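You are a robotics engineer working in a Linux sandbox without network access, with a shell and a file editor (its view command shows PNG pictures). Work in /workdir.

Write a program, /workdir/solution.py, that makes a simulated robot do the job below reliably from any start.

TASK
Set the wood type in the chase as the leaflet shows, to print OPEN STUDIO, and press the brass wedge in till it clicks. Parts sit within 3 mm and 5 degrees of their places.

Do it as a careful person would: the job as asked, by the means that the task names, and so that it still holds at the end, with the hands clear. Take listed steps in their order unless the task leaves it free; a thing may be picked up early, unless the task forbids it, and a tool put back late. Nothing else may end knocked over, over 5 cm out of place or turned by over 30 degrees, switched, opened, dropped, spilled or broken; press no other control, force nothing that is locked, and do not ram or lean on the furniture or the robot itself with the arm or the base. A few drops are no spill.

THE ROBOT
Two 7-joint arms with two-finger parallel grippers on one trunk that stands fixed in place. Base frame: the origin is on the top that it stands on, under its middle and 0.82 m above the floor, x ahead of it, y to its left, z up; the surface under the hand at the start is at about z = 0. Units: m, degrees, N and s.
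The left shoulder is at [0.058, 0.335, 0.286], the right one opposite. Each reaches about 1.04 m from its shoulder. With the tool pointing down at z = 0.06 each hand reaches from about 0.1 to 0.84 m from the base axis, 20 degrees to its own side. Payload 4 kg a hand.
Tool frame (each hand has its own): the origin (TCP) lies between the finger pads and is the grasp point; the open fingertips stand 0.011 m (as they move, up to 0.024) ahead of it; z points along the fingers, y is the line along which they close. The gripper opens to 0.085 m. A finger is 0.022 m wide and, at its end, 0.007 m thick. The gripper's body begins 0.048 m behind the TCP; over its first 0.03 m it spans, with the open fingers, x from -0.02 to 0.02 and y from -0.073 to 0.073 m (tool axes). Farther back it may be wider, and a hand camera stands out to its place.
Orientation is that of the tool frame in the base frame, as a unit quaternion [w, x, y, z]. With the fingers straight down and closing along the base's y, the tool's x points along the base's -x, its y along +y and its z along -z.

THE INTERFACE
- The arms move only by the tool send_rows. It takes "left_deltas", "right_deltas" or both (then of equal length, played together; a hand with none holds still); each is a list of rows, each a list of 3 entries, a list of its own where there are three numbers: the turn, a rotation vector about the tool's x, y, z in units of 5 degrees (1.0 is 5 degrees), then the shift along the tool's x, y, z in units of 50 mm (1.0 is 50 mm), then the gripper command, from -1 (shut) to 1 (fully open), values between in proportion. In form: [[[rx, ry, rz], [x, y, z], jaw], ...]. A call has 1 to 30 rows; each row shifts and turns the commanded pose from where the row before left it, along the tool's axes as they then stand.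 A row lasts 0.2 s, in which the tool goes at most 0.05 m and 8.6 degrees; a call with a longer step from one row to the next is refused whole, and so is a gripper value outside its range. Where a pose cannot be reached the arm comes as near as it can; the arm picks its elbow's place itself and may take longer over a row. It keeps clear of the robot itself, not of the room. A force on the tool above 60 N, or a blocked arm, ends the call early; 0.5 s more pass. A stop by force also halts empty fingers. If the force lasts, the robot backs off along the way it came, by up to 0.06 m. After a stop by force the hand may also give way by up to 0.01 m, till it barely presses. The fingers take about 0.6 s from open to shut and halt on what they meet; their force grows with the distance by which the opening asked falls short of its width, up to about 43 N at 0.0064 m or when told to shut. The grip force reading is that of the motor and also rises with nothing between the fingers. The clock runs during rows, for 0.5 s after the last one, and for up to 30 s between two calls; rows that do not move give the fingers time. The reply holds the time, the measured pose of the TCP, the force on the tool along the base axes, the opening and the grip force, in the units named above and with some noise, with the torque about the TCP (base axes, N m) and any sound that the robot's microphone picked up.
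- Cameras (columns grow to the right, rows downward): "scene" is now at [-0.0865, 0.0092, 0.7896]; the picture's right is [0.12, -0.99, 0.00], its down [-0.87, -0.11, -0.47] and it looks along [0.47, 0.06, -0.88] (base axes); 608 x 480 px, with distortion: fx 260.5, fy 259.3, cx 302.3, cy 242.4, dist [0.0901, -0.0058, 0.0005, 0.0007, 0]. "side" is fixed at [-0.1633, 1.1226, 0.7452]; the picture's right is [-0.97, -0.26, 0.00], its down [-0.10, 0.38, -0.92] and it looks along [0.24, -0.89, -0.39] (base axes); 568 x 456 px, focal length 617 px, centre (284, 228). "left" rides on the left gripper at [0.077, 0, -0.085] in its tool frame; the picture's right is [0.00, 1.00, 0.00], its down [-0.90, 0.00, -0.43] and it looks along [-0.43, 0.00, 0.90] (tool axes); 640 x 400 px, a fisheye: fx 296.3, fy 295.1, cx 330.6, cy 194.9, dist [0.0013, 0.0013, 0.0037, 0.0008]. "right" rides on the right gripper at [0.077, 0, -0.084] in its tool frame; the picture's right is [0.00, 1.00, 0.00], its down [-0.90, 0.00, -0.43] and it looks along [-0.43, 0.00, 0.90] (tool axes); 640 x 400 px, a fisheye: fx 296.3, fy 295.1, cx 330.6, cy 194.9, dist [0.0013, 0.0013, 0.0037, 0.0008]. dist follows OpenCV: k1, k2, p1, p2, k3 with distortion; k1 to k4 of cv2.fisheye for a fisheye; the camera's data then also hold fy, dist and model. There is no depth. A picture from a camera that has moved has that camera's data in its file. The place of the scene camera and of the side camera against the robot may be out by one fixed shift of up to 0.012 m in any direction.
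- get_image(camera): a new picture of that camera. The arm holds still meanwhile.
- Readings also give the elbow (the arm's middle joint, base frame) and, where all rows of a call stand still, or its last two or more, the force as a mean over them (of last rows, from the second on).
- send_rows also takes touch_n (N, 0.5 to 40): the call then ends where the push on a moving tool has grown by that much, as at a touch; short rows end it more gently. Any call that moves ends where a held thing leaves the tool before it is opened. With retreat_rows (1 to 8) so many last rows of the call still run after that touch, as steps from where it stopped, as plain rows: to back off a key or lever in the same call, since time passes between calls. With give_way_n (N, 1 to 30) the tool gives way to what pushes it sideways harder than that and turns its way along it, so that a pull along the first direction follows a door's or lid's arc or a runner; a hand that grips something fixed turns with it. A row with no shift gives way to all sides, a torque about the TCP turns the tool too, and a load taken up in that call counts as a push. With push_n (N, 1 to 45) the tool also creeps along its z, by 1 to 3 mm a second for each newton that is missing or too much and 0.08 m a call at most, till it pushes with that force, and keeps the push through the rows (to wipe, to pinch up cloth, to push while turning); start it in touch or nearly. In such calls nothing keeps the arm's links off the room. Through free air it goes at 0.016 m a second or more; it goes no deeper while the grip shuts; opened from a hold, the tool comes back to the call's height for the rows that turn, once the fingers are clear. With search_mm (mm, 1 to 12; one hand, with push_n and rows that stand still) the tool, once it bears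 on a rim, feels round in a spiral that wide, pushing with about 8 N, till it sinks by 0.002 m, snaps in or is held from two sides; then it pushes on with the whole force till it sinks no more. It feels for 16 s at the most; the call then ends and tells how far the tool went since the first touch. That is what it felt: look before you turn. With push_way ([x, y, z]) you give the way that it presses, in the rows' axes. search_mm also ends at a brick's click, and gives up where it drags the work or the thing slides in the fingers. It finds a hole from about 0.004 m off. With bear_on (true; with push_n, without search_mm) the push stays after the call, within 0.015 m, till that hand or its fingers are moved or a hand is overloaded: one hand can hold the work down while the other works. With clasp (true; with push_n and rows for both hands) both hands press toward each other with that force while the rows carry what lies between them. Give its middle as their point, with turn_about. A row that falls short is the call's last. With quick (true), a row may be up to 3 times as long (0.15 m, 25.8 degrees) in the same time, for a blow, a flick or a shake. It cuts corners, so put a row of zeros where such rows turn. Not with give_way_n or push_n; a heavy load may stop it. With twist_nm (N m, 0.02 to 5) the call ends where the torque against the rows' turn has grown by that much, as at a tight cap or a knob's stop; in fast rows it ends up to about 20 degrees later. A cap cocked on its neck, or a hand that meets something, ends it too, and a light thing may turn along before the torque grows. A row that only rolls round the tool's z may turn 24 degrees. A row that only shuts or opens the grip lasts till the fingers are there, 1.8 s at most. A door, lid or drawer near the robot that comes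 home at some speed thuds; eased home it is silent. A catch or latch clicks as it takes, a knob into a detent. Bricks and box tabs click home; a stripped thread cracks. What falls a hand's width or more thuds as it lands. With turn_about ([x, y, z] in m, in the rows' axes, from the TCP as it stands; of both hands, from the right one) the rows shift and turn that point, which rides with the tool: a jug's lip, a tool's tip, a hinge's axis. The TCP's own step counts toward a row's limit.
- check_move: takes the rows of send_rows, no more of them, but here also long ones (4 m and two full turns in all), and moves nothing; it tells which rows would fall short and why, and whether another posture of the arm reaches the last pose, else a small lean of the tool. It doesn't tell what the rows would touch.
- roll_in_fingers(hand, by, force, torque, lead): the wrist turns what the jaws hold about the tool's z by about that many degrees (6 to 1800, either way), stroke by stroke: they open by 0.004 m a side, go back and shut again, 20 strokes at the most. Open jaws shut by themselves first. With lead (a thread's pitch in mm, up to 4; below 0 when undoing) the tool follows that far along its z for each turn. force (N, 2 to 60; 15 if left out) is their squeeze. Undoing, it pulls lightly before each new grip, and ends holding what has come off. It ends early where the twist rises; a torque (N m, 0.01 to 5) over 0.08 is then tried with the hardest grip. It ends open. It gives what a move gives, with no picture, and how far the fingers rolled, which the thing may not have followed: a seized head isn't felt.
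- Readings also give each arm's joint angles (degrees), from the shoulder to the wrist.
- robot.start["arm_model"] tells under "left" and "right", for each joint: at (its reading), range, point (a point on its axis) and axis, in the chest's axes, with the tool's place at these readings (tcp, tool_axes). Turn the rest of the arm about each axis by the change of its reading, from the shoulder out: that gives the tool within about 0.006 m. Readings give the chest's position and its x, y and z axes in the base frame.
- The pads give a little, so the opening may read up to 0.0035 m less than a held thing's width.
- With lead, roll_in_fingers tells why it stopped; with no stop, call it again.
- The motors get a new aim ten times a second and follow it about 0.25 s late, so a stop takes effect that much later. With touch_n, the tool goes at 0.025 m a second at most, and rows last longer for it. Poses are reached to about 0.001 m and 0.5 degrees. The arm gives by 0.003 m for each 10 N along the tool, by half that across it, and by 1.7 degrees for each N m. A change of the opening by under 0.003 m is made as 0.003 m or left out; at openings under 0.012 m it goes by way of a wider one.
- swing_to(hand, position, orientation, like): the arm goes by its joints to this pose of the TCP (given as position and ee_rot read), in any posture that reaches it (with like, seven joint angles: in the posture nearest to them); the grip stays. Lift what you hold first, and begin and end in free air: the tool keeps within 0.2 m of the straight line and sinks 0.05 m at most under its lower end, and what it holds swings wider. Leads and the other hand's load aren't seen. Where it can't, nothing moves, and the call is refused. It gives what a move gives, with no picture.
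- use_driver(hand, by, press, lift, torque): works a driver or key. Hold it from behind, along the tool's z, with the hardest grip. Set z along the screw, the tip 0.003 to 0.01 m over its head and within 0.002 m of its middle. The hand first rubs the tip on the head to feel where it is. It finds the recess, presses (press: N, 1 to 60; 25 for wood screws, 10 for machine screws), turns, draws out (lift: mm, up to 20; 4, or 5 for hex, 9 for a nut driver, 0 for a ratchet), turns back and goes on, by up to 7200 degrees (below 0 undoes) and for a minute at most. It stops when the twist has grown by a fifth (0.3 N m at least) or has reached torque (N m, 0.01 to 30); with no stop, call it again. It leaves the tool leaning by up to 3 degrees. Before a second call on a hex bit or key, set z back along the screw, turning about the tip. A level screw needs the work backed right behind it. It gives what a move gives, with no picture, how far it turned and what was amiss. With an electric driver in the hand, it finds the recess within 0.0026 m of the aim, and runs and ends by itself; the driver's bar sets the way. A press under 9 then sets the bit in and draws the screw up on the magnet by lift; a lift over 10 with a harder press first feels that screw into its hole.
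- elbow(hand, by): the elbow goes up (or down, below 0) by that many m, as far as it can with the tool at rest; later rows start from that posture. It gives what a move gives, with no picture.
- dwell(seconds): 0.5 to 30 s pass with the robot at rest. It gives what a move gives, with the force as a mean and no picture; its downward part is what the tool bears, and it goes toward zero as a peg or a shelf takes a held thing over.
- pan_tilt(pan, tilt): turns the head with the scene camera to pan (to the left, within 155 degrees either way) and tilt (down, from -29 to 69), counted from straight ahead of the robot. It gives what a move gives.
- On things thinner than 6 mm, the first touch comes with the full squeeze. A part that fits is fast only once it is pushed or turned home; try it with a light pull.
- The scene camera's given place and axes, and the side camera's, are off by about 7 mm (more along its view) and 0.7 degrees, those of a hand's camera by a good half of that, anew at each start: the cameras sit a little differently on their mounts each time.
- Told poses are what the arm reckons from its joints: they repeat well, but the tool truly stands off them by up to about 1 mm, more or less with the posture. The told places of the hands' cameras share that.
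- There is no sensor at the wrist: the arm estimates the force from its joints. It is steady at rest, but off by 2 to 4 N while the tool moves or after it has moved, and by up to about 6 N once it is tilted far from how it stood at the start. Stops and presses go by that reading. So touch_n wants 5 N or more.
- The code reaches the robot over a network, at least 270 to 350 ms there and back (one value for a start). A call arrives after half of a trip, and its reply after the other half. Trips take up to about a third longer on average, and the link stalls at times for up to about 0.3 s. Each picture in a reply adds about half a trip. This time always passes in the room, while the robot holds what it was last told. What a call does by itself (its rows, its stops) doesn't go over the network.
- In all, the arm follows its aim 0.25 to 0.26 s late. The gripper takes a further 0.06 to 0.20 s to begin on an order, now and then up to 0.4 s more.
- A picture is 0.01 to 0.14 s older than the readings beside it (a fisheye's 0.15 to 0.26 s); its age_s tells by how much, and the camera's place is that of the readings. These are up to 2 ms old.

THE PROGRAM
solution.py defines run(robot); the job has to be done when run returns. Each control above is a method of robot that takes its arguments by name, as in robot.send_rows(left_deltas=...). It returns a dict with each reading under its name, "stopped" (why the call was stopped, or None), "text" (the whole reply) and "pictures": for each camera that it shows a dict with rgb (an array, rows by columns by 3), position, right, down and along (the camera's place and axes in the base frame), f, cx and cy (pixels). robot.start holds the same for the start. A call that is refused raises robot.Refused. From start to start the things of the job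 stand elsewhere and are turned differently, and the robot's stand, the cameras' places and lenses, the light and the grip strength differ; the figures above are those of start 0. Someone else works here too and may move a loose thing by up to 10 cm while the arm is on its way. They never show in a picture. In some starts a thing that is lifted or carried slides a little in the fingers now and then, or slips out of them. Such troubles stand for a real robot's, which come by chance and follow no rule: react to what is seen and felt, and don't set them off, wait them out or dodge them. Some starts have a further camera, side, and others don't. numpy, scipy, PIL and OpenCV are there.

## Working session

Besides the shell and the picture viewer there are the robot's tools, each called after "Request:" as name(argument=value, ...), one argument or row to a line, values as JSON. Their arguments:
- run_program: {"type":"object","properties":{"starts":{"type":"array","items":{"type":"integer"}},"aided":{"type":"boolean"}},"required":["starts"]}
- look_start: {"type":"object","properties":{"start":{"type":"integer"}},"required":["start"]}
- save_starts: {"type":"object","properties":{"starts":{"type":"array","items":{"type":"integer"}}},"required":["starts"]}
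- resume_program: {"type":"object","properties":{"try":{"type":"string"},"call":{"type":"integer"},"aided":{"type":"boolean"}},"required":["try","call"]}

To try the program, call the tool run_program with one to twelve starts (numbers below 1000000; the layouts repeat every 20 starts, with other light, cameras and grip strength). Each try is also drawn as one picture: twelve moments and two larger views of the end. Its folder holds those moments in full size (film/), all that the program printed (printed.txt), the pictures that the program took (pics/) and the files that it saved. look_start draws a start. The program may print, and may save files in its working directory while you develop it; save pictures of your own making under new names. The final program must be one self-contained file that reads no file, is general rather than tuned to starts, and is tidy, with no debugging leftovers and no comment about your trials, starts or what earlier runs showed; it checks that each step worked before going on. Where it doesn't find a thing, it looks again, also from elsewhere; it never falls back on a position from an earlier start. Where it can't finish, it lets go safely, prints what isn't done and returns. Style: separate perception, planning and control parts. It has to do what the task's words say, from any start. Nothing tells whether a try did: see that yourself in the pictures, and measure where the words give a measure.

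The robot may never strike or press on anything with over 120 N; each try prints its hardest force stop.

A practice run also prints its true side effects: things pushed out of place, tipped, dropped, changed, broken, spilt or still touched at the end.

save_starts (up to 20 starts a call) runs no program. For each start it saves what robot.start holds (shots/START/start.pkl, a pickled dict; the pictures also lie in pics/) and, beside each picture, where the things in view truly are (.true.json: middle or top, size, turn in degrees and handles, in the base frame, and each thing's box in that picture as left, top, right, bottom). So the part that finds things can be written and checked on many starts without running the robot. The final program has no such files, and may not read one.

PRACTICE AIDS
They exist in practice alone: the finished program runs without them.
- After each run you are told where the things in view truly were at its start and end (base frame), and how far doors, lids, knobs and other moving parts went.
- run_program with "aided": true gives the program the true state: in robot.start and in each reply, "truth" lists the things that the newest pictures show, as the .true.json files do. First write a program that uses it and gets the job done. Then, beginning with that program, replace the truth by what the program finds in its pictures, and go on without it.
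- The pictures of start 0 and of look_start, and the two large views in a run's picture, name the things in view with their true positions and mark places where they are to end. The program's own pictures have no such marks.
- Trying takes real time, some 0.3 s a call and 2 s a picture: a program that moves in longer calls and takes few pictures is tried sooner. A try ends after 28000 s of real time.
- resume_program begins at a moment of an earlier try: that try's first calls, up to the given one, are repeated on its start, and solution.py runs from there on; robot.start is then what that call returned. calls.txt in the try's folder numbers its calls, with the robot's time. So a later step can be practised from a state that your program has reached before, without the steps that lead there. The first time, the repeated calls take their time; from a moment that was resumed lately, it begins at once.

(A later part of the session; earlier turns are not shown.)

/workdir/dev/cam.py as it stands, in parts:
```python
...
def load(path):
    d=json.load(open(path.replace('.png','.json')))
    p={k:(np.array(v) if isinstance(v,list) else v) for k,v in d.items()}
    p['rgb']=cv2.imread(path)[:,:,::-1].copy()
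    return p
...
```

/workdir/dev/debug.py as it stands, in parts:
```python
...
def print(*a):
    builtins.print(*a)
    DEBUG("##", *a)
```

```bash
cd /workdir; cat dev/p3_world.py dev/p4_plan.py
```

```text
# ======================================================================================
# Perception: what stands where
# ======================================================================================

def family(shape):
    """The shapes that a given one has to be told apart from."""
    return LETTERS if shape.key == INK else [shape]


def outline(body, margin=0.0):
    """The corners of a body's footprint on the bench."""
    width, depth = body.shape.size[:2] + 2 * margin
    return transform(body.pose, np.c_[rectangle(width, depth), np.zeros(4)])[:, :2]


def overlap(first, second):
    """Whether two convex outlines overlap."""
    for corners in (first, second):
        axes = (np.roll(corners, -1, axis=0) - corners) @ [[0, 1], [-1, 0]]
        a, b = first @ axes.T, second @ axes.T
        if ((a.max(axis=0) < b.min(axis=0)) | (b.max(axis=0) < a.min(axis=0))).any():
            return False
    return True


class World:
    """The chase and the loose parts, as they were last seen."""

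    def __init__(self):
        self.chase = None
        self.parts = []

    def bodies(self, without=()):
        return [body for body in [self.chase, *self.parts] if body and body not in without]

    def in_chase(self, body_pose):
        """A pose in the frame of the chase's bed."""
        return inverse(self.chase.pose @ shift(z=BED)) @ body_pose

    def on_bed(self, bed_pose):
        return self.chase.pose @ shift(z=BED) @ bed_pose

    def holds(self, point):
        return (np.abs(self.in_chase(shift(*point))[:2, 3]) < INSIDE / 2).all()

    def move_chase(self, new_pose):
        """Put the chase, and what stands in it, at a new pose."""
        if self.chase is not None:
            for part in self.parts:
                if self.holds(part.middle):
                    part.pose = new_pose @ inverse(self.chase.pose) @ part.pose
            self.chase.pose = new_pose
        else:
            self.chase = Body(CHASE, new_pose)

    def track_chase(self, view, hidden_by=()):
        """Refit the chase to a near view; tells whether it is about where it was."""
        start = Body(CHASE, level(self.chase.pose, BOARD_TOP))
        others = [part for part in self.parts if self.holds(part.middle)] + list(hidden_by)
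        fitted, support = fit_body([view], start, others, freedom(4, 4, 1, 0.2, 0.2, 3))
        DEBUG("chase", fitted, support, view)
        if support > 0.45:
            self.move_chase(fitted.pose)
        return support > 0.45

    def find_chase(self, view, centre, radius):
        """Search a picture for the chase; tells whether it was found."""
        hits = search(view, [CHASE], centre, radius, BOARD_TOP, 0.4)
        for _, hit in [hit for hit in hits if red_mark_shows(view, hit[1])][:1]:
            self.move_chase(hit.pose)
            return True
        return False

    def scan(self, view, shapes, centre, radius, guesses=()):
        """Search a picture round a place for parts of one kind, and take them into the model."""
        base = BOARD_TOP + (BED if self.holds(centre) else 0)
        hits = search(view, shapes, centre, radius, base, 0.5)
        hits = [(hits[0][0] if hits else 0, guess) for guess in guesses] + hits
        found = []
        for body in self.verified(view, hits):
            if not any(overlap(outline(body, -2 * MM), outline(other)) for other in found):
                found.append(body)
        return [self.register(body) for body in found]

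    def verified(self, view, hits):
        """The hits whose edges bear them out, fitted, those that explain most of the picture first."""
        tried, rated = [], []
        for score, hit in hits:
            rivals = [(best, other) for best, other in tried if np.linalg.norm(other.middle - hit.middle) < 9 * MM]
            if any(score < best - 0.15 or other.shape is hit.shape and other.pose[:3, 0] @ hit.pose[:3, 0] > 0.9
                   for best, other in rivals):
                continue
            if len(tried) >= 70:
                break
            tried.append((score, hit))
            others = [body for body in self.bodies()
                      if body is self.chase or not overlap(outline(hit, -4 * MM), outline(body))]
            fitted, support = fit_body([view], hit, others, freedom(4, 4, 1.5, 0.5, 0.5, 6))
            DEBUG("hit", fitted, support, view, score)
            if (support > (0.35 if score > 0.8 and hit.shape is WEDGE else 0.5) and view.sees(transform(fitted.pose, fitted.shape.points)).mean() > 0.6
                    and is_red(view, fitted) == (hit.shape.key == BROWN)):
                rated.append(((2 * support - 1) * len(hit.shape.points) ** 0.25, fitted))
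        return [body for _, body in sorted(rated, key=lambda pair: -pair[0])]

    def register(self, body):
        """Take a fresh sighting into the model, in place of what it shows to be out of date."""
        if body.shape.symmetric and self.in_chase(body.pose)[0, 0] < 0:
            body.pose = body.pose @ turn(z=np.pi)
        covered = [part for part in self.parts if overlap(outline(body, -4 * MM), outline(part))]
        same = [part for part in covered if part.shape is body.shape][:1]
        self.parts = [part for part in self.parts if part not in covered or part in same]
        if same:
            same[0].pose = body.pose
            return same[0]
        self.parts.append(body)
        return body

    def forget(self, part):
        self.parts = [other for other in self.parts if other is not part]


def is_red(view, body):
    """Whether the top of a part is clearly redder than what lies round it, as the spacing wood is."""
    width, depth, height = body.shape.size
    patches = grid(width - 6 * MM, depth - 6 * MM, 2 * MM), grid(width + 0.1, depth + 0.1, 5 * MM)
    top, around = (np.median(np.log(view.colours(view.project(transform(body.pose, patch + [0, 0, height]))) + 4)
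                             @ HUES[BROWN]) for patch in patches)
    return top - around > 0.25


def red_mark_shows(view, chase):
    """Whether the far wall of a supposed chase is redder than the near one."""
    strip = grid(36 * MM, 4 * MM, 2 * MM) + [0, 67 * MM, WALL_TOP]
    far, near = (np.log(view.colours(view.project(transform(chase.pose, strip * [1, side, 1]))) + 4)
                 @ contrast_weights(IRON, RED) for side in (1, -1))
    return far.mean() - near.mean() > 0.2


def fit_held(view, shape, grasp, others):
    """Where a held part really sits; gives the tool's pose in the part's frame, or None."""
    expected = Body(shape, view.tool @ inverse(grasp))
    closing = np.abs(grasp[:3, 1]) > 0.7
    spread = np.r_[np.where(closing, 0.7 * MM, 4 * MM), np.where(closing, 6 * DEG, 0.7 * DEG)]
    fitted, support = fit_body([view], expected, others, spread, reach=16)
    DEBUG("held", fitted, support, view, step_between(expected.pose, fitted.pose))
    return inverse(fitted.pose) @ view.tool if support > 0.5 else None


# ======================================================================================
# Planning: places in the chase, grasps, paths
# ======================================================================================

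FINGERS_DOWN = turn(y=np.pi)
NATURAL_SPIN = {"right": 0.0, "left": np.pi}    # about a part's z: the camera toward the other arm
SIDE = {"right": -1, "left": 1}
ELBOW_UP = [-40, 10, 0, 100, 0, 70, 130]        # joint angles in degrees, the same for both arms
TRAVEL_HEIGHT = 0.105       # of the tool's origin; what it holds then clears all the type
FULLY_OPEN = 85 * MM
STAND_OFF = 17 * MM         # room for a finger between a part and the line before it
WALL = WALL_TOP - BED
THICK_FINGER = 12.5 * MM


@dataclass
class Slot:
    """A place in the chase, on its bed; room is what stays free between it and the near wall."""
    shape: Shape
    x: float
    y: float
    room: float
    alone: bool
    last: bool
    part: Body = None

    @property
    def pose(self):
        return shift(self.x, self.y)


def lay_out():
    """The slots in the leaflet's order, each line tight against the right and the far wall."""
    slots, far = [], INSIDE[1] / 2
    for line in LINES:
        right = INSIDE[0] / 2
        for index, name in enumerate(line):
            width, depth = SHAPES[name].size[:2]
            alone = len(line) == 1
            slots.append(Slot(SHAPES[name], 0.0 if alone else right - width / 2, far - depth / 2,
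                              far - depth + INSIDE[1] / 2, alone, index == len(line) - 1))
            right -= width
        far -= depth
    return slots


@dataclass
class Grasp:
    """The tool's pose in a part's frame, and the part's width between the fingers."""
    tool: np.ndarray
    width: float

    @property
    def clear_opening(self):
        return min(self.width + 14 * MM, FULLY_OPEN)


def make_grasp(shape, spin, lean=0.0, tip=5 * MM, x=0.0, y=0.0):
    """A grasp from above, leaning about the closing line, with the fingers' lowest point at tip."""
    across_depth = abs(np.cos(spin)) > 0.5
    width = shape.size[1] if across_depth else 60 * MM if shape is WEDGE else shape.size[0]
    pivot = max(shape.size[2] - 6 * MM, tip)
    beyond = (pivot - tip - FINGER_WIDTH / 2 * abs(np.sin(lean))) / np.cos(lean)
    tool = (shift(x, y, pivot) @ turn(z=spin) @ FINGERS_DOWN @ turn(y=lean)
            @ shift(z=beyond - fingertip(width)))
    return Grasp(tool, width)


def setting_grasp(slot, hand):
    """The upright grasp with which a hand can stand a part in the chase."""
    if slot.shape is WEDGE:
        return make_grasp(WEDGE, -np.pi / 2, tip=WEDGE.size[2] + 1.5 * MM, y=-4 * MM)
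    tip = 5 * MM if slot.room > STAND_OFF + 2 * THICK_FINGER else WALL + 0.8 * MM
    overhang = max(FINGER_WIDTH / 2 + 1.5 * MM - slot.shape.size[0] / 2, 0)
    return make_grasp(slot.shape, NATURAL_SPIN[hand], tip=tip, x=-overhang)


def moving_grasps(shape, hand):
    """Grasps for bringing a part to a better place, the plainest first."""
    spins = (0, np.pi, np.pi / 2, -np.pi / 2) if shape.size[0] < 60 * MM else (0, np.pi)
    leans = (0, -10, 10, -20, 20, -30, -38)
    tip = 2.5 * MM if shape is WEDGE else 4 * MM
    return [(abs(lean) + 6 * rank, make_grasp(shape, NATURAL_SPIN[hand] + spin, lean * DEG, tip))
            for rank, spin in enumerate(spins) for lean in leans]


def setting_path(slot, neighbour_edge):
    """Poses of a part on the bed: above its place, then the steps that stand it there.

    It comes down clear of the part before it and is slid up to that; the last one of a line
    is slid above the wall, which closes up the line, and is then let down into the gap.
    """
    y = slot.y - (slot.room / 2 + 0.3 * MM if slot.shape is WEDGE else STAND_OFF)
    if slot.alone:
        return [shift(0, y, 32 * MM), shift(0, y, WALL + 4 * MM), shift(0, y, -0.4 * MM)]
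    start = min(slot.x, neighbour_edge - slot.shape.size[0] / 2) - 3.5 * MM
    if slot.last:
        height = WALL + 2.5 * MM
        return [shift(start, y, 32 * MM), shift(start, y, height), shift(slot.x, y, height),
                shift(slot.x - MM, y, height), shift(slot.x - MM, y, -0.4 * MM)]
    return [shift(start, y, 32 * MM), shift(start, y, 1.5 * MM), shift(slot.x, y, 1.5 * MM),
            shift(slot.x, y, -0.4 * MM)]


PUSH_OPENING = 80 * MM


def pushing_pose(slot, hand, x, y):
    """The tool on the bed with the tip of its near finger's pad at x, y, the far finger held high."""
    height = 7 * MM if slot.room > STAND_OFF + 2 * THICK_FINGER else WALL + 3 * MM
    pitch = np.arcsin((28 * MM - height) / PUSH_OPENING)
    return (shift(x, y, height) @ turn(x=pitch) @ shift(0, PUSH_OPENING / 2, fingertip(PUSH_OPENING))
            @ turn(z=NATURAL_SPIN[hand]) @ FINGERS_DOWN)


def lifted(tool, height=TRAVEL_HEIGHT):
    return shift(z=max(height - tool[2, 3], 0)) @ tool


def between(start, end, length, angle):
    """Poses on the straight way from start to end, in steps no longer than those given."""
    step = step_between(start, end)
    count = int(np.ceil(max(np.linalg.norm(step[:3]) / length, np.linalg.norm(step[3:]) / angle, 1e-9)))
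    return [start @ nudge(step * (index + 1) / count) for index in range(count)]


class Reach:
    """Where an arm can put its wrist: in a shell round its shoulder."""

    def __init__(self, model, chest):
        joints = np.array(model["point"])
        upper, fore = np.linalg.norm(joints[3] - joints[1]), np.linalg.norm(joints[5] - joints[3])
        bend = model["range"][3][1] * DEG
        self.shoulder = joints[1] + chest
        self.hand_length = np.linalg.norm(joints[5] - model["tcp"])
        self.nearest = np.sqrt(upper ** 2 + fore ** 2 + 2 * upper * fore * np.cos(bend)) + 10 * MM
        self.farthest = upper + fore - 15 * MM

    def wrist(self, tool):
        return transform(tool, [0, 0, -self.hand_length]) - self.shoulder

    def allows(self, *tools):
        return all(self.nearest < np.linalg.norm(self.wrist(tool)) < self.farthest for tool in tools)

    def skirt(self, tool):
        """The pose, moved forward if its wrist would come too near the shoulder."""
        x, y, z = self.wrist(tool)
        least = np.sqrt(max((self.nearest + 10 * MM) ** 2 - y * y - z * z, 0))
        return shift(x=max(least - x, 0) if least > 0 else 0) @ tool

    def route(self, start, goal):
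        """A way up to the travelling height, across and down to the goal."""
        up, over = lifted(start), lifted(goal)
        across = [self.skirt(tool) for tool in between(up, over, 36 * MM, 8 * DEG)[:-1]]
        return [up] + across + [over, goal]


def fingers_fit(world, part, part_pose, grasp):
    """Whether the open fingers find room beside a part that stands at the given pose."""
    tool = part_pose @ grasp.tool
    tip = fingertip(grasp.width)
    for side in (-1, 1):
        middle = side * (grasp.clear_opening + THICK_FINGER) / 2
        corners = [[x, middle + y, z] for x, y in rectangle(FINGER_WIDTH + 3 * MM, THICK_FINGER + 3 * MM)
                   for z in (tip, tip - 18 * MM)]
        finger = transform(tool, corners)
        footprint = finger[ConvexHull(finger[:, :2], qhull_options="QJ").vertices, :2]
        if any(overlap(footprint, other_outline) and finger[:, 2].min() < top + 0.3 * MM
               for other_outline, top in obstacles(world, part)):
            return False
    return True


def obstacles(world, part):
    """Footprint and top of everything but the given part."""
    for other in world.parts:
        if other is not part:
            yield outline(other), other.pose[2, 3] + other.shape.height
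    for solid in CHASE.solids:
        yield transform(world.chase.pose, solid.corners[:4])[:, :2], world.chase.pose[2, 3] + solid.corners[:, 2].max()


def free_spots(world, part):
    """Poses on the board, square to the chase, with room round them; those near the chase first."""
    chase = level(world.chase.pose, BOARD_TOP)
    half = part.shape.size[:2] / 2
    xs = np.arange(CHASE.size[0] / 2 + half[0] + 15 * MM, 0.38 - half[0], 15 * MM)
    ys = np.linspace(-1, 1, 9) * (0.095 - half[1])
    taken = [corners for corners, _ in obstacles(world, part)]
    for x, y in sorted(itertools.product([*xs, *-xs], ys), key=lambda at: abs(at[0]) + 0.2 * abs(at[1])):
        spot = Body(part.shape, chase @ shift(x, y))
        if not any(overlap(outline(spot, 10 * MM), corners) for corners in taken):
            yield spot.pose
```

```bash
cd /workdir; cat dev/p5_ctrl.py; cat dev/debug.py; cat dev/rep.sh
```

```text
# ======================================================================================
# Control: the arms
# ======================================================================================

class Setback(Exception):
    """A step didn't come out as planned; the job looks again and has another try."""


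class GiveUp(Exception):
    """The job can't be finished."""


class Arm:
    """One arm: its moves in the base frame, its gripper and its camera."""

    def __init__(self, robot, hand):
        self.robot, self.hand, self.reading = robot, hand, robot.start
        self.reach = Reach(robot.start["arm_model"][hand], np.array(robot.start["chest position"]))
        self.aim = self.tool
        self.asked_opening = self.opening
        self.tool_in_camera = inverse(View(robot.start["pictures"][hand]).told) @ self.tool
        self.mount = np.eye(4)

    @property
    def tool(self):
        w, x, y, z = self.reading[f"{self.hand}_ee_rot"]
        return pose(self.reading[f"{self.hand}_position"], Rotation.from_quat([x, y, z, w]).as_matrix())

    @property
    def opening(self):
        return self.reading[f"{self.hand}_grip_width"]

    @property
    def force(self):
        return np.array(self.reading[f"{self.hand}_wrist_force"])

    def rows(self, poses, opening):
        jaw = float(np.clip(2 * opening / FULLY_OPEN - 1, -1, 1))
        steps = [step_between(a, b) for a, b in zip([self.aim, *poses], poses)]
        return {f"{self.hand}_deltas": [[(step[3:] / (5 * DEG)).tolist(), (step[:3] / (50 * MM)).tolist(), jaw]
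                                        for step in steps]}

    def can_follow(self, waypoints, opening):
        """Whether the robot finds the whole way within reach and clear of itself."""
        kept, last = [], self.aim
        for tool in waypoints:
            step = step_between(last, tool)
            if np.linalg.norm(step[:3]) > MM or np.linalg.norm(step[3:]) > DEG:
                kept.append(tool)
                last = tool
        if not kept:
            return True
        kept = [kept[index] for index in np.unique(np.linspace(len(kept) - 1, 0, 30).round().astype(int))]
        reply = self.robot.check_move(**self.rows(kept, opening))
        DEBUG("check", self.hand, reply["text"])
        return "every row is in reach" in reply["text"]

    def move(self, waypoints, step=45 * MM, opening=None, rest=0, **options):
        """Go through the waypoints; gives why the arm stopped early, or None."""
        if opening is not None:
            self.asked_opening = opening
        poses = []
        for tool in waypoints:
            last = poses[-1] if poses else self.aim
            if np.abs(step_between(last, tool)).max() > 1e-5:
                poses += between(last, tool, step, 8.2 * DEG)
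        poses += [poses[-1] if poses else self.aim] * (rest if poses else max(rest, 1))
        for first in range(0, len(poses), 30):
            chunk, start = poses[first:first + 30], self.aim
            self.reading = self.robot.send_rows(**self.rows(chunk, self.asked_opening), **options)
            DEBUG("move", self, chunk[-1], options)
            self.aim = chunk[-1]
            error = step_between(self.aim, self.tool)
            if self.reading["stopped"]:
                self.aim = self.tool
                return self.reading["stopped"]
            if np.linalg.norm(error[:3]) > 5 * MM or np.linalg.norm(error[3:]) > 2 * DEG:
                self.aim = self.tool
                return "the arm fell short"
            if rest:
                self.aim = self.aim @ nudge(error / 4)
        return None

    def travel(self, goal, opening=None):
        """Go to a pose in free air and come to rest there."""
        stopped = self.move(self.reach.route(self.aim, goal), opening=opening, rest=1)
        if stopped:
            raise Setback(f"the {self.hand} arm stopped on its way: {stopped}")

    def swing(self, goal):
        """Go to a pose by the joints, so as to arrive with the elbow up and the wrist unwound."""
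        x, y, z, w = Rotation.from_matrix(goal[:3, :3]).as_quat()
        try:
            self.reading = self.robot.swing_to(hand=self.hand, position=goal[:3, 3].tolist(),
                                               orientation=[w, x, y, z], like=ELBOW_UP)
        except self.robot.Refused as refusal:
            DEBUG("refused", refusal)
            return False
        DEBUG("move", self, goal, "swing")
        self.aim = self.tool
        return not self.reading["stopped"]

    def feel(self, goal, step=4 * MM, force=7):
        """Go slowly and straight to a pose, or till something is touched; gives the way left."""
        stopped = self.move([goal], step=step, touch_n=force)
        return np.linalg.norm(goal[:3, 3] - self.tool[:3, 3]) if stopped else 0.0

    def rise(self, opening=None):
        self.move([lifted(self.aim)], step=15 * MM, opening=opening, rest=1)

    def set_opening(self, opening):
        self.move([], opening=opening)

    def holds(self, width):
        return width - 5 * MM < self.opening < width + 1.5 * MM

    def look(self):
        picture = self.robot.get_image(camera=self.hand)["pictures"][self.hand]
        return View(picture, self.mount, View(picture).told @ self.tool_in_camera, self.opening)


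# ======================================================================================
# Control: the job
# ======================================================================================

class Typesetter:
    TRIES = 14

    def __init__(self, robot):
        self.robot = robot
        self.arms = {hand: Arm(robot, hand) for hand in ("right", "left")}
        self.world = World()
        self.slots = lay_out()
        self.active = None
        self.carried = None
        self.clicked = False

    # ---- the arms' turns

    def upright(self, hand, x, y, z, spin=0.0):
        """The tool pointing down at a place, closing toward the robot."""
        return shift(x, y, z) @ turn(z=NATURAL_SPIN[hand] + spin - np.pi / 2) @ FINGERS_DOWN

    def park(self, arm):
        arm.travel(self.upright(arm.hand, 0.33, 0.56 * SIDE[arm.hand], 0.25), FULLY_OPEN)
        if arm is self.active:
            self.active = None

    def take(self, hand):
        """Make one arm the working one, with the other out of its way."""
        arm = self.arms[hand]
        if self.active not in (None, arm):
            self.park(self.active)
        self.active = arm
        return arm

    def hands(self):
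        return sorted(self.arms, key=lambda hand: self.arms[hand] is not self.active)

    # ---- looking

    def begin(self):
        for arm in self.arms.values():
            arm.move([shift(0.3, arm.aim[1, 3], 0.4) @ pose(rotation=arm.aim[:3, :3])])
        for hand, arm in self.arms.items():
            if not any(arm.swing(self.upright(hand, 0.3, y * SIDE[hand], 0.4)) for y in (0.52, 0.42, 0.6)):
                raise GiveUp(f"the {hand} arm can't take up its working posture")
        self.find_chase()
        self.calibrate("left")
        self.look_over(self.world.on_bed(shift(x=-0.255))[:3, 3], LETTERS, 0.15, "left")
        self.calibrate("right")
        self.look_over(self.world.on_bed(shift(x=0.23))[:3, 3], [SPACER, STRIP, WEDGE], 0.12, "right")

    def find_chase(self):
        """Find the chase roughly with the head's camera, turning the head if need be."""
        for aim in (None, (0, 62), (25, 62), (-25, 62)):
            if aim:
                self.robot.pan_tilt(pan=aim[0], tilt=aim[1])
            view = View(self.robot.get_image(camera="scene")["pictures"]["scene"])
            if self.world.find_chase(view, (0.3, 0.03), 0.33):
                return
        raise GiveUp("the chase is not to be seen")

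    def calibrate(self, hand):
        """Learn how a hand's camera sits, and just where the chase is, from three sides."""
        arm = self.take(hand)
        for _ in range(3):
            views = []
            for spin, height in ((0, 0.17), (60 * DEG, 0.13), (-60 * DEG, 0.13)):
                tool = self.upright(hand, *self.world.chase.pose[:2, 3], height, spin) @ shift(x=-0.03)
                tool = arm.reach.skirt(tool)
                if arm.can_follow(arm.reach.route(arm.aim, tool), FULLY_OPEN):
                    arm.travel(tool, FULLY_OPEN)
                    views.append(arm.look())
                    if len(views) == 1:
                        self.world.find_chase(views[0], self.world.chase.pose[:2, 3], 0.12)
            if len(views) > 1:
                mount, chase, support = fit_mount(views, Body(CHASE, level(self.world.chase.pose, BOARD_TOP)), [])
                DEBUG("mount", hand, mount, chase, support)
                if support > 0.6:
                    arm.mount = mount
                    self.world.move_chase(chase.pose)
                    return
            self.park(arm)
            self.find_chase()
            self.take(hand)
        raise GiveUp("the chase can't be measured with the hand's camera")

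    def look_over(self, centre, shapes, radius, hand, height=0.25):
        """Look down on a place from high up and search it for parts."""
        arm = self.take(hand)
        tool = arm.reach.skirt(self.upright(hand, *centre[:2], height) @ shift(x=0.015))
        arm.travel(tool, FULLY_OPEN)
        view = arm.look()
        kinds = [LETTERS] if shapes is LETTERS else [[shape] for shape in shapes]
        return [part for kind in kinds for part in self.world.scan(view, kind, centre, radius)]

    def confirm(self, view, part, radius=15 * MM):
        """Refit a part to a near view; it is struck from the model if it isn't there."""
        guess = Body(part.shape, level(part.pose, part.pose[2, 3]))
        if part not in self.world.scan(view, family(part.shape), part.middle, radius, [guess]):
            self.world.forget(part)
            raise Setback(f"{part.shape.name} is not where it was")

    def require_chase(self, view, hidden_by=()):
        if not self.world.track_chase(view, hidden_by):
            raise Setback("the chase is not where it was")

    def choose(self, slot):
        """The part for a slot; it is searched for if the model has none."""
        for _ in range(2):
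            used = [other.part for other in self.slots if other is not slot]
            spare = [part for part in self.world.parts if part.shape is slot.shape and part not in used]
            if spare:
                return slot.part if slot.part in spare else max(spare, key=lambda part: part.middle[0])
            for x in (-0.25, 0, 0.25):
                centre = self.world.on_bed(shift(x=x))[:3, 3]
                self.look_over(centre, family(slot.shape), 0.2, "left" if x < 0 else "right")
        raise GiveUp(f"{slot.shape.name} is not to be found")

    # ---- moving parts

    def neighbour_edge(self, slot):
        """Where the line so far ends on its left, on the bed."""
        before = [other.part for other in self.slots if other.part and other.y == slot.y and other.x > slot.x]
        return min([self.world.in_chase(part.pose)[0, 3] - part.shape.size[0] / 2 for part in before],
                   default=INSIDE[0] / 2)

    def feasible(self, hand, stops, opening):
        """Whether a hand can go down at each of the poses in turn."""
        arm = self.arms[hand]
        if not arm.reach.allows(*stops, *map(lifted, stops)):
            return False
        self.take(hand)
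        way = []
        for tool in stops:
            way += arm.reach.route(way[-1] if way else arm.aim, tool)
        return arm.can_follow(way, opening)

    def setting_stops(self, slot, hand, part_pose):
        grasp = setting_grasp(slot, hand)
        target = self.world.on_bed(setting_path(slot, self.neighbour_edge(slot))[-1])
        stops = [part_pose @ grasp.tool, target @ grasp.tool]
        if slot.shape is not WEDGE:
            near = slot.y - slot.shape.size[1] / 2 - STAND_OFF - 4 * MM
            stops.append(self.world.on_bed(pushing_pose(slot, hand, slot.x, near)))
        return stops

    def bring(self, part, slot):
        """Stand a part in the chase if a hand can do so from where it is, else move it nearer."""
        for hand in self.hands():
            grasp = setting_grasp(slot, hand)
            if (fingers_fit(self.world, part, part.pose, grasp)
                    and self.feasible(hand, self.setting_stops(slot, hand, part.pose), grasp.clear_opening)):
                self.pick(self.take(hand), part, grasp)
                return self.stand_in_chase(self.active, part, grasp, slot)
        return self.relay(part, slot)

    def relay(self, part, slot):
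        """Move a part to a free spot on the board from which it can be set."""
        spots = [spot for spot in free_spots(self.world, part) if any(
            fingers_fit(self.world, part, spot, setting_grasp(slot, hand))
            and arm.reach.allows(*self.setting_stops(slot, hand, spot)) for hand, arm in self.arms.items())]
        options = [(cost + 8 * rank, hand, grasp) for rank, hand in enumerate(self.hands())
                   for cost, grasp in moving_grasps(part.shape, hand)]
        for _, hand, grasp in sorted(options, key=lambda option: option[0]):
            reach = self.arms[hand].reach
            if not (reach.allows(part.pose @ grasp.tool) and fingers_fit(self.world, part, part.pose, grasp)):
                continue
            usable = (spot for spot in spots
                      if reach.allows(spot @ grasp.tool) and fingers_fit(self.world, part, spot, grasp))
            for spot in itertools.islice(usable, 1):
                if self.feasible(hand, [part.pose @ grasp.tool, spot @ grasp.tool], grasp.clear_opening):
                    print(f"moving {part.shape.name} to a place within better reach")
                    self.pick(self.take(hand), part, grasp)
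                    return self.stand_on_board(self.active, part, grasp, spot)
        raise GiveUp(f"{part.shape.name} is out of reach")

    def pick(self, arm, part, grasp):
        """Look at a part from just above, take it and lift it."""
        arm.travel(lifted(part.pose @ grasp.tool), max(grasp.clear_opening, 64 * MM))
        before = part.pose
        self.confirm(arm.look(), part)
        change = step_between(before, part.pose)
        if np.linalg.norm(change[:2]) > 8 * MM or abs(change[5]) > 8 * DEG:
            raise Setback(f"{part.shape.name} has been moved")
        tool = level(part.pose, part.pose[2, 3]) @ grasp.tool
        arm.move([lifted(tool, tool[2, 3] + 26 * MM)], step=15 * MM, opening=grasp.clear_opening)
        if arm.feel(tool, 5 * MM) > 2 * MM:
            raise Setback(f"the fingers met something beside {part.shape.name}")
        arm.set_opening(0.0)
        if not arm.holds(grasp.width):
            arm.set_opening(grasp.clear_opening)
            self.world.forget(part)
            raise Setback(f"the fingers missed {part.shape.name}")
        self.carried = (part, grasp)
        arm.move([lifted(arm.aim)], step=15 * MM)
        self.check_hold(arm, part, grasp)

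    def check_hold(self, arm, part, grasp):
        if not arm.holds(grasp.width):
            raise Setback(f"{part.shape.name} slipped out of the fingers")

    def look_at_held(self, arm, part, grasp):
        """Measure how the part sits in the fingers; gives the view."""
        self.check_hold(arm, part, grasp)
        view = arm.look()
        tool = fit_held(view, part.shape, grasp.tool, self.world.bodies(without=[part]))
        if tool is None:
            raise Setback(f"{part.shape.name} doesn't sit in the fingers as it should")
        grasp.tool = tool
        part.pose = view.tool @ inverse(tool)
        return view

    def stand_on_board(self, arm, part, grasp, spot):
        arm.travel(lifted(spot @ grasp.tool))
        self.look_at_held(arm, part, grasp)
        arm.feel(spot @ shift(z=-0.5 * MM) @ grasp.tool, 5 * MM)
        self.release(arm, part, grasp, grasp.clear_opening)

    def stand_in_chase(self, arm, part, grasp, slot):
        above, *steps = setting_path(slot, self.neighbour_edge(slot))
        arm.travel(lifted(self.world.on_bed(above) @ grasp.tool))
        view = self.look_at_held(arm, part, grasp)
        held = Body(part.shape, part.pose)
        self.world.forget(part)
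        found = self.world.track_chase(view, [held])
        self.world.parts.append(part)
        if not found:
            raise Setback("the chase is not where it was")
        arm.move([self.world.on_bed(above) @ grasp.tool], step=10 * MM)
        for place in steps:
            way_left = arm.feel(self.world.on_bed(place) @ grasp.tool, 4 * MM)
            self.check_hold(arm, part, grasp)
            if slot.shape is WEDGE and place is steps[-1]:
                self.press(arm)
            elif way_left > 2.5 * MM:
                raise Setback(f"{part.shape.name} met something on its way into the chase")
        self.release(arm, part, grasp, grasp.width + (8 if slot.shape is WEDGE else 3) * MM)

    def press(self, arm):
        for force in (12, 25, 40):
            arm.move([], rest=8, push_n=force)
            print(arm.reading["text"])
            arm.aim = arm.tool
            if "click" in arm.reading["text"]:
                self.clicked = True
                break

    def release(self, arm, part, grasp, opening):
        part.pose = arm.tool @ inverse(grasp.tool)
        arm.set_opening(opening)
        self.carried = None
        arm.move([lifted(arm.aim, arm.aim[2, 3] + 22 * MM)], step=8 * MM)

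    def push_home(self, part, slot):
        """Push a part that stands in the chase up to the line before it, looking before and after."""
        half_depth = slot.shape.size[1] / 2

        def behind(hand, gap):
            x, y = self.world.in_chase(part.pose)[:2, 3]
            x = min(x, x + (slot.shape.size[0] - FINGER_WIDTH) / 2 - 1.5 * MM)
            return self.world.on_bed(pushing_pose(slot, hand, x, y - half_depth - gap))

        hand = next((hand for hand in self.hands() if self.arms[hand].reach.allows(behind(hand, 4 * MM))), None)
        if hand is None:
            raise GiveUp(f"no hand can push {part.shape.name} home")
        arm = self.take(hand)
        arm.travel(lifted(behind(hand, 4 * MM), 0.095), PUSH_OPENING)
        self.inspect(arm, part)
        if not self.pushable(part, slot) or self.seated(part, slot):
            return
        askew = abs(np.sin(heading(self.world.in_chase(part.pose)))) * FINGER_WIDTH / 2
        start = behind(hand, 3 * MM + askew)
        end = behind(hand, self.world.in_chase(part.pose)[1, 3] - slot.y - 0.4 * MM)
        arm.move([lifted(start, start[2, 3] + 20 * MM)], step=15 * MM)
        if arm.feel(start, 5 * MM) > 2 * MM:
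            raise Setback(f"the finger met something behind {part.shape.name}")
        arm.feel(end, 3 * MM)
        part.pose = self.world.on_bed(shift(self.world.in_chase(part.pose)[0, 3], slot.y))
        back = shift(*(start[:3, 3] - end[:3, 3]) / np.linalg.norm(start[:3, 3] - end[:3, 3]) * 3 * MM) @ arm.aim
        arm.move([back, lifted(back, 0.095)], step=12 * MM, rest=1)
        self.inspect(arm, part)

    def inspect(self, arm, part):
        view = arm.look()
        self.require_chase(view)
        self.confirm(view, part)
        DEBUG("inspect", part, self.world.in_chase(part.pose))

    def pushable(self, part, slot):
        x, y, z, _, _, yaw = step_between(slot.pose, self.world.in_chase(part.pose))
        return (-5 * MM < x < 2 * MM and -STAND_OFF - 6 * MM < y < 2 * MM and abs(z) < 3.5 * MM
                and abs(yaw) < 8 * DEG)

    def seated(self, part, slot):
        x, y, z, _, _, yaw = step_between(slot.pose, self.world.in_chase(part.pose))
        return (-2.5 * MM < x < 1.5 * MM and abs(y) < 1.0 * MM and abs(z) < 2.5 * MM
                and abs(yaw) * slot.shape.size[0] / 2 < 1.0 * MM)

    def fill(self, slot):
        for _ in range(self.TRIES):
            try:
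                slot.part = part = self.choose(slot)
                if self.seated(part, slot) or self.clicked:
                    print(f"{slot.shape.name} is set")
                    return
                if self.pushable(part, slot):
                    if slot.shape is WEDGE:
                        return
                    self.push_home(part, slot)
                else:
                    self.bring(part, slot)
            except Setback as setback:
                print(f"another try: {setback}")
                self.recover()
        raise GiveUp(f"{slot.shape.name} would not go into its place")

    def recover(self):
        """Free the hand, lift it clear and look round the place where things went wrong."""
        arm = self.active
        place = arm.tool[:3, 3]
        if self.carried:
            part, grasp = self.carried
            self.carried = None
            if arm.opening > 3 * MM:
                raise GiveUp("holding")
            self.world.forget(part)
        arm.rise()
        view = self.look_over(place, LETTERS, 0.14, arm.hand)
        self.look_over(place, [SPACER, STRIP, WEDGE], 0.14, arm.hand)

    def run(self):
        self.begin()
        for slot in self.slots:
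            self.fill(slot)
        arm = self.active
        arm.travel(self.upright(arm.hand, *self.world.chase.pose[:2, 3], 0.15), FULLY_OPEN)
        arm.look()
        self.park(arm)


def run(robot):
    try:
        Typesetter(robot).run()
    except (GiveUp, Setback) as reason:
        print(f"not done: {reason}")


def DEBUG(kind, *a):
    f = lambda T: f"[{T[0,3]*1e3:.1f} {T[1,3]*1e3:.1f} {T[2,3]*1e3:.1f}] yaw {heading(T)/DEG:.2f} tilt {tilt(T)/DEG:.1f}"
    g = lambda v: str(np.round(np.array(v) * [1e3, 1e3, 1e3, 57.3, 57.3, 57.3], 1).tolist())
    if kind == "move":
        arm, goal, opt = a
        r = arm.reading
        extra = {k: v for k, v in r.items() if not k.startswith(("left", "right", "chest", "head", "text", "clock", "pictures", "stopped", "truth"))}
        e = (arm.tool[:3, 3] - goal[:3, 3]) * 1e3
        s = f"{r['clock']} {arm.hand[0]} {np.round(arm.tool[:3,3]*1e3,1).tolist()} e{np.round(e,1).tolist()} F{r[arm.hand+'_wrist_force']} w{arm.opening*1e3:.1f} {opt or ''} {str(r['stopped'] or '')[:110]} {extra or ''} J{[round(j) for j in r[arm.hand+'_joint angles']]}"
    elif kind == "check":
        s = f"{a[0]} {a[1][:200]}"
    elif kind == "chase":
        s = f"{f(a[0].pose)} s{a[1]:.2f}"
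    elif kind == "hit":
        if a[1] < 0.45 or (a[0].shape.key == INK and a[3] < 0.7 and a[1] < 0.95 and a[0].shape.name in 'ILT'): return
        s = f"{a[0].shape.name} {f(a[0].pose)} s{a[1]:.2f} ncc{a[3]:.2f}"
    elif kind == "held":
        s = f"{a[0].shape.name} {g(a[3])} s{a[1]:.2f}"
    elif kind == "mount":
        s = f"{a[0]} {g(step_between(np.eye(4), a[1]))} {f(a[2].pose)} s{a[3]:.2f}"
    elif kind == "inspect":
        s = f"{a[0].shape.name} {f(a[1])}"
    else:
        s = " ".join(str(x) for x in a)
    with open("debug.txt", "a") as out:
        out.write(f"{kind} {s}\n")


import builtins
def print(*a):
    builtins.print(*a)
    DEBUG("##", *a)
#!/bin/bash
# short report of a run's debug file
for d in "$@"; do echo "=== $d"; grep -v '^move\|^check .* every row\|^hit\|^chase' $d/debug.txt | cut -c1-200 | sed 's/ tilt 0\.[0-3]//; s/^inspect/i/' | awk '{printf "%s | ", $0} /^##/{print ""}' | cut -c1-600; done
```

```bash
cd /workdir; cat dev/emu.py; cat dev/e5.py; cat dev/t_common.py; ls runs; python3 - <<'E'
import pickle
for s in range(20):
    d=pickle.load(open(f'shots/{s}/start.pkl','rb'))
    print(s,d['left_position'],d['left_elbow'],[round(x) for x in d['left_joint angles']],'|',d['right_position'],d['right_elbow'],[round(x) for x in d['right_joint angles']])
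E
```

```text
from t_common import *
class Emu:
    def __init__(s,start,hand):
        m=start['arm_model'][hand]; s.at=np.array(m['at'])*DEG; s.pt=np.array(m['point'])+start['chest position']; s.ax=np.array(m['axis'])
        s.rng=np.array(m['range'])*DEG
        w,x,y,z=start[hand+'_ee_rot']; s.T0=pose(start[hand+'_position'],Rotation.from_quat([x,y,z,w]).as_matrix())
    def fk(s,q):
        T=np.eye(4); P=[];A=[]
        for i in range(7):
            P.append(transform(T,s.pt[i])); A.append(T[:3,:3]@s.ax[i])
            T=T@shift(*s.pt[i])@turn(*(s.ax[i]*(q[i]-s.at[i])))@shift(*-s.pt[i])
        return T@s.T0,np.array(P),np.array(A)
    def ik(s,q,goal,w=np.ones(7)):
        for _ in range(6):
            T,P,A=s.fk(q); e=np.r_[goal[:3,3]-T[:3,3],Rotation.from_matrix(goal[:3,:3]@T[:3,:3].T).as_rotvec()]
            J=np.vstack([np.cross(A,T[:3,3]-P).T,A.T])
            free=np.ones(7)
            for _ in range(3):
                Jw=J*w*free; dq=w*free*(Jw.T@np.linalg.solve(Jw@Jw.T+1e-5*np.eye(6),e))
                hit=((q+dq<s.rng[:,0])|(q+dq>s.rng[:,1]))&(free>0)
                if not hit.any(): break
                free[hit]=0
            q=np.clip(q+dq,s.rng[:,0],s.rng[:,1])
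        return q
    def follow(s,q,ways):
        out=[q]
        for g in ways:
            for t in between(s.fk(q)[0],g,0.01,3*DEG): q=s.ik(q,t); out.append(q)
        return out
    def swivel(s,q):
        T,P,A=s.fk(q); S,E,W=P[1],P[3],P[5]; a=unit(W-S); up=unit(np.array([0,0,1.])-a*a[2]); side=np.cross(up,a)
        return np.degrees(np.arctan2((E-S)@side,(E-S)@up))
    def balls(s,q):
        T,P,A=s.fk(q); S,E,W=P[1],P[3],P[5]; t=np.linspace(0,1,12)[:,None]; u=np.linspace(-1,1,5)[:,None]
        return np.vstack([S+t*(E-S),E+t*(W-E),E+u*A[3]*0.035,W+u*A[5]*0.02,W+t*(T[:3,3]-W)*.6])
def lamp(off):
    c=np.array(LAMP_C)+off; n=unit(np.array(LAMP_N)); a=unit(np.cross(n,[0,0,1])); b=np.cross(n,a); t=np.linspace(0,6.283,60)[:,None]
    return np.vstack([c-n*d+r*(a*np.cos(t)+b*np.sin(t)) for d,r in [(0,.095),(0,.07),(0,.04),(.02,.08),(.04,.065),(.06,.05),(.08,.035),(.12,.03)]])
def clear(e,q,L): return np.linalg.norm(e.balls(q)[:,None]-L,axis=2).min()-0.05

def run(robot):
    job=Typesetter(robot); L,R=job.arms['left'],job.arms['right']
    def log(t): print(t,'elbow',L.reading['left_elbow'],L.reading['left_joint angles'],L.force,[k for k in L.reading if 'leant' in k])
    R.move([shift(0.3,R.aim[1,3],0.28)@pose(rotation=R.aim[:3,:3])]); job.park(R)
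    keep=pose(rotation=L.aim[:3,:3]); x,y,z=L.aim[:3,3]
    L.move([shift(x,y,min(z,max(z-0.06,0.25)))@keep,shift(0.3,y,0.2)@keep],step=20*MM); log('down')
    L.move([shift(0.3,0.6,0.2)@keep,shift(0.15,0.7,0.22)@keep],step=30*MM); log('out')
    print(L.swing(job.upright('left',0.15,0.7,0.22))); log('swing')
    robot.pan_tilt(pan=38,tilt=5); robot.get_image(camera='scene')
    for y in (0.5,0.42,0.36,0.3,0.24):
        L.move(L.reach.route(L.aim,job.upright('left',0.35,y,0.085)),step=15*MM,rest=1); log(y)
        L.reading=robot.elbow(hand='left',by=0.05); log('up')
        robot.get_image(camera='scene')
        if 'side' in robot.start['pictures']: robot.get_image(camera='side')
    L.reading=robot.elbow(hand='left',by=-0.06); log('lower'); print(L.reading['text'][:600])
    for x,y,z in ((0.35,0.45,0.105),(0.3,0.05,0.105),(0.22,0.15,0.06),(0.35,0.3,0.06),(0.33,0.56,0.22),(0.35,0.3,0.06)):
        L.move(L.reach.route(L.aim,job.upright('left',x,y,max(z,.085))),rest=1); log((x,y))
import sys,glob,pickle,time,json,os
sys.path.insert(0,'/workdir/dev')
for f in sorted(glob.glob('/workdir/dev/p[0-9]_*.py')): exec(compile(open(f).read(),f,'exec'))
from cam import load
np.set_printoptions(precision=2,suppress=True,linewidth=170)
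CAMT=pose((0.077,0,-0.0845),np.array([[0,-0.9026,-0.4305],[1,0,0],[0,-0.4305,0.9026]]))
def hview(path,mount=None,opening=0.0853):
    p=load(path); v=View(p); return View(p,mount,v.told@inverse(CAMT),opening)
def show(v,bodies,sc=2,reach=2,crop=None,others=()):
    im=cv2.resize((255*(v.rgb/255)**0.75).astype('uint8'),None,fx=sc,fy=sc,interpolation=cv2.INTER_CUBIC)
    for b in bodies:
        e=match_edges(v,b,[o for o in list(bodies)+list(others) if o is not b],reach)
        if not len(e.points): continue
        r=e.misfit(b.pose)
        for q,k in zip((v.project(transform(b.pose,e.points))+.5)*sc-.5,r):
            cv2.circle(im,tuple(np.round(q*16).astype(int)),12,(0,255,0) if abs(k)<.8 else (0,80,255),-1,shift=4)
    if crop is not None: im=im[crop[1]*sc:crop[3]*sc,crop[0]*sc:crop[2]*sc]
    return im[:,:,::-1]
def wire(v,b,im,sc):
    im=np.ascontiguousarray(im)
    for q in (v.project(transform(b.pose,b.shape.points))+.5)*sc-.5: cv2.circle(im,tuple(np.round(q*16).astype(int)),8,(255,255,0),-1,shift=4)
    return im
def txt(T): return f"{T[:3,3]*1e3} yaw {heading(T)/DEG:.2f} tilt {tilt(T)/DEG:.1f}"
DEBUG=lambda *a:None
002_start0
003_start0
004_start0
005_start0
006_start0
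007_start0
008_start0
008_start1
008_start2
008_start3
009_start0
009_start1
009_start13
009_start9
010_start19
010_start9
0 [0.4839, 0.2473, 0.3112] [0.2061, 0.3841, 0.677] [-18, 22, -42, 84, 15, 79, 155] | [0.4428, -0.1227, 0.2845] [0.2181, -0.3259, 0.676] [4, 22, -36, 87, 13, 75, 139]
1 [0.4088, 0.6318, 0.2983] [0.1742, 0.4342, 0.6772] [-40, 22, 1, 81, 0, 77, -139] | [0.3718, 0.0549, 0.2421] [0.1921, -0.1811, 0.657] [50, 28, -1, 81, 0, 70, 129]
2 [0.3992, 0.4838, 0.3046] [0.137, 0.332, 0.7001] [3, 10, 33, 97, -6, 74, -149] | [0.3759, -0.0158, 0.347] [0.158, -0.24, 0.685] [45, 18, 0, 77, 0, 85, 135]
3 [0.5229, 0.1463, 0.3256] [0.2729, 0.3351, 0.649] [0, 31, -39, 68, 19, 87, 144] | [0.4721, -0.2694, 0.2806] [0.2371, -0.4719, 0.6401] [-36, 33, -73, 91, 32, 80, 140]
4 [0.4468, 0.3101, 0.2848] [0.207, 0.509, 0.6369] [-48, 34, -82, 95, 34, 81, 141] | [0.4496, -0.0957, 0.2946] [0.2242, -0.303, 0.673] [11, 24, -29, 82, 12, 77, 139]
5 [0.4276, 0.5219, 0.3712] [0.1639, 0.352, 0.6932] [-9, 14, 26, 79, -6, 88, -146] | [0.3737, 0.0389, 0.2886] [0.179, -0.1979, 0.6668] [50, 25, 0, 78, 0, 77, 131]
6 [0.4714, 0.2703, 0.3067] [0.2321, 0.473, 0.643] [-37, 33, -76, 87, 32, 85, 141] | [0.4326, -0.1563, 0.2896] [0.2011, -0.353, 0.681] [-6, 20, -44, 91, 15, 74, 141]
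7 [0.3867, 0.383, 0.3191] [0.1181, 0.5461, 0.6421] [-72, 33, -98, 99, 33, 87, 150] | [0.4527, -0.0806, 0.2684] [0.3089, -0.3579, 0.6238] [-4, 37, -65, 83, 34, 81, 118]
8 [0.4053, 0.4783, 0.3141] [0.1891, 0.2562, 0.68] [34, 20, 78, 96, -20, 80, -133] | [0.3758, 0.0069, 0.3238] [0.1681, -0.2241, 0.6791] [46, 21, 0, 77, 0, 82, 133]
9 [0.426, 0.4324, 0.3395] [0.1461, 0.573, 0.619] [107, -38, 80, 92, 38, 95, 154] | [0.374, 0.0431, 0.2421] [0.1909, -0.1892, 0.66] [49, 27, -2, 83, 1, 70, 130]
10 [0.4239, 0.341, 0.3321] [0.1702, 0.5268, 0.6409] [-58, 33, -92, 92, 33, 89, 145] | [0.3758, -0.0147, 0.2771] [0.1719, -0.2349, 0.6799] [43, 20, -3, 87, 1, 73, 134]
11 [0.4909, 0.2328, 0.3516] [0.243, 0.4261, 0.6531] [-25, 30, -66, 76, 27, 91, 143] | [0.4329, -0.1549, 0.2647] [0.2051, -0.3429, 0.681] [-3, 21, -38, 94, 13, 70, 142]
12 [0.4191, 0.3466, 0.3051] [0.1681, 0.535, 0.637] [115, -34, 84, 100, 34, 85, 144] | [0.3756, 0.0185, 0.3128] [0.172, -0.215, 0.6751] [48, 22, 0, 77, 0, 80, 132]
13 [0.4576, 0.2928, 0.2896] [0.2739, 0.548, 0.5751] [133, -47, 80, 96, 46, 94, 127] | [0.4505, -0.0947, 0.2835] [0.228, -0.3032, 0.6709] [11, 24, -30, 84, 12, 75, 138]
14 [0.433, 0.3286, 0.3228] [0.135, 0.4129, 0.692] [-43, 16, -56, 92, 14, 79, 165] | [0.3755, -0.0264, 0.3144] [0.1621, -0.249, 0.686] [41, 18, -4, 83, 1, 78, 135]
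15 [0.3896, 0.2448, 0.372] [0.2459, 0.5169, 0.6141] [133, -40, 68, 92, 37, 102, 119] | [0.4458, -0.1128, 0.2982] [0.2201, -0.3209, 0.6749] [6, 23, -35, 84, 13, 77, 138]
16 [0.4091, 0.4756, 0.362] [0.124, 0.345, 0.7011] [-9, 9, 17, 87, -3, 85, -154] | [0.3761, 0.0025, 0.2915] [0.175, -0.227, 0.6769] [44, 22, -4, 82, 1, 76, 132]
17 [0.4675, 0.277, 0.3056] [0.2058, 0.4461, 0.6629] [-36, 27, -66, 88, 25, 81, 148] | [0.4311, -0.1581, 0.3311] [0.1879, -0.3509, 0.686] [-6, 18, -43, 85, 13, 82, 143]
18 [0.4537, 0.2994, 0.3677] [0.257, 0.5332, 0.5978] [132, -43, 76, 84, 43, 104, 131] | [0.4297, -0.1637, 0.2628] [0.2062, -0.3569, 0.68] [-8, 21, -44, 95, 15, 70, 140]
19 [0.4554, 0.3724, 0.2707] [0.1971, 0.215, 0.667] [43, 24, 71, 98, -24, 74, -147] | [0.3733, -0.0481, 0.3463] [0.152, -0.2682, 0.692] [37, 15, -7, 81, 2, 84, 136]
```

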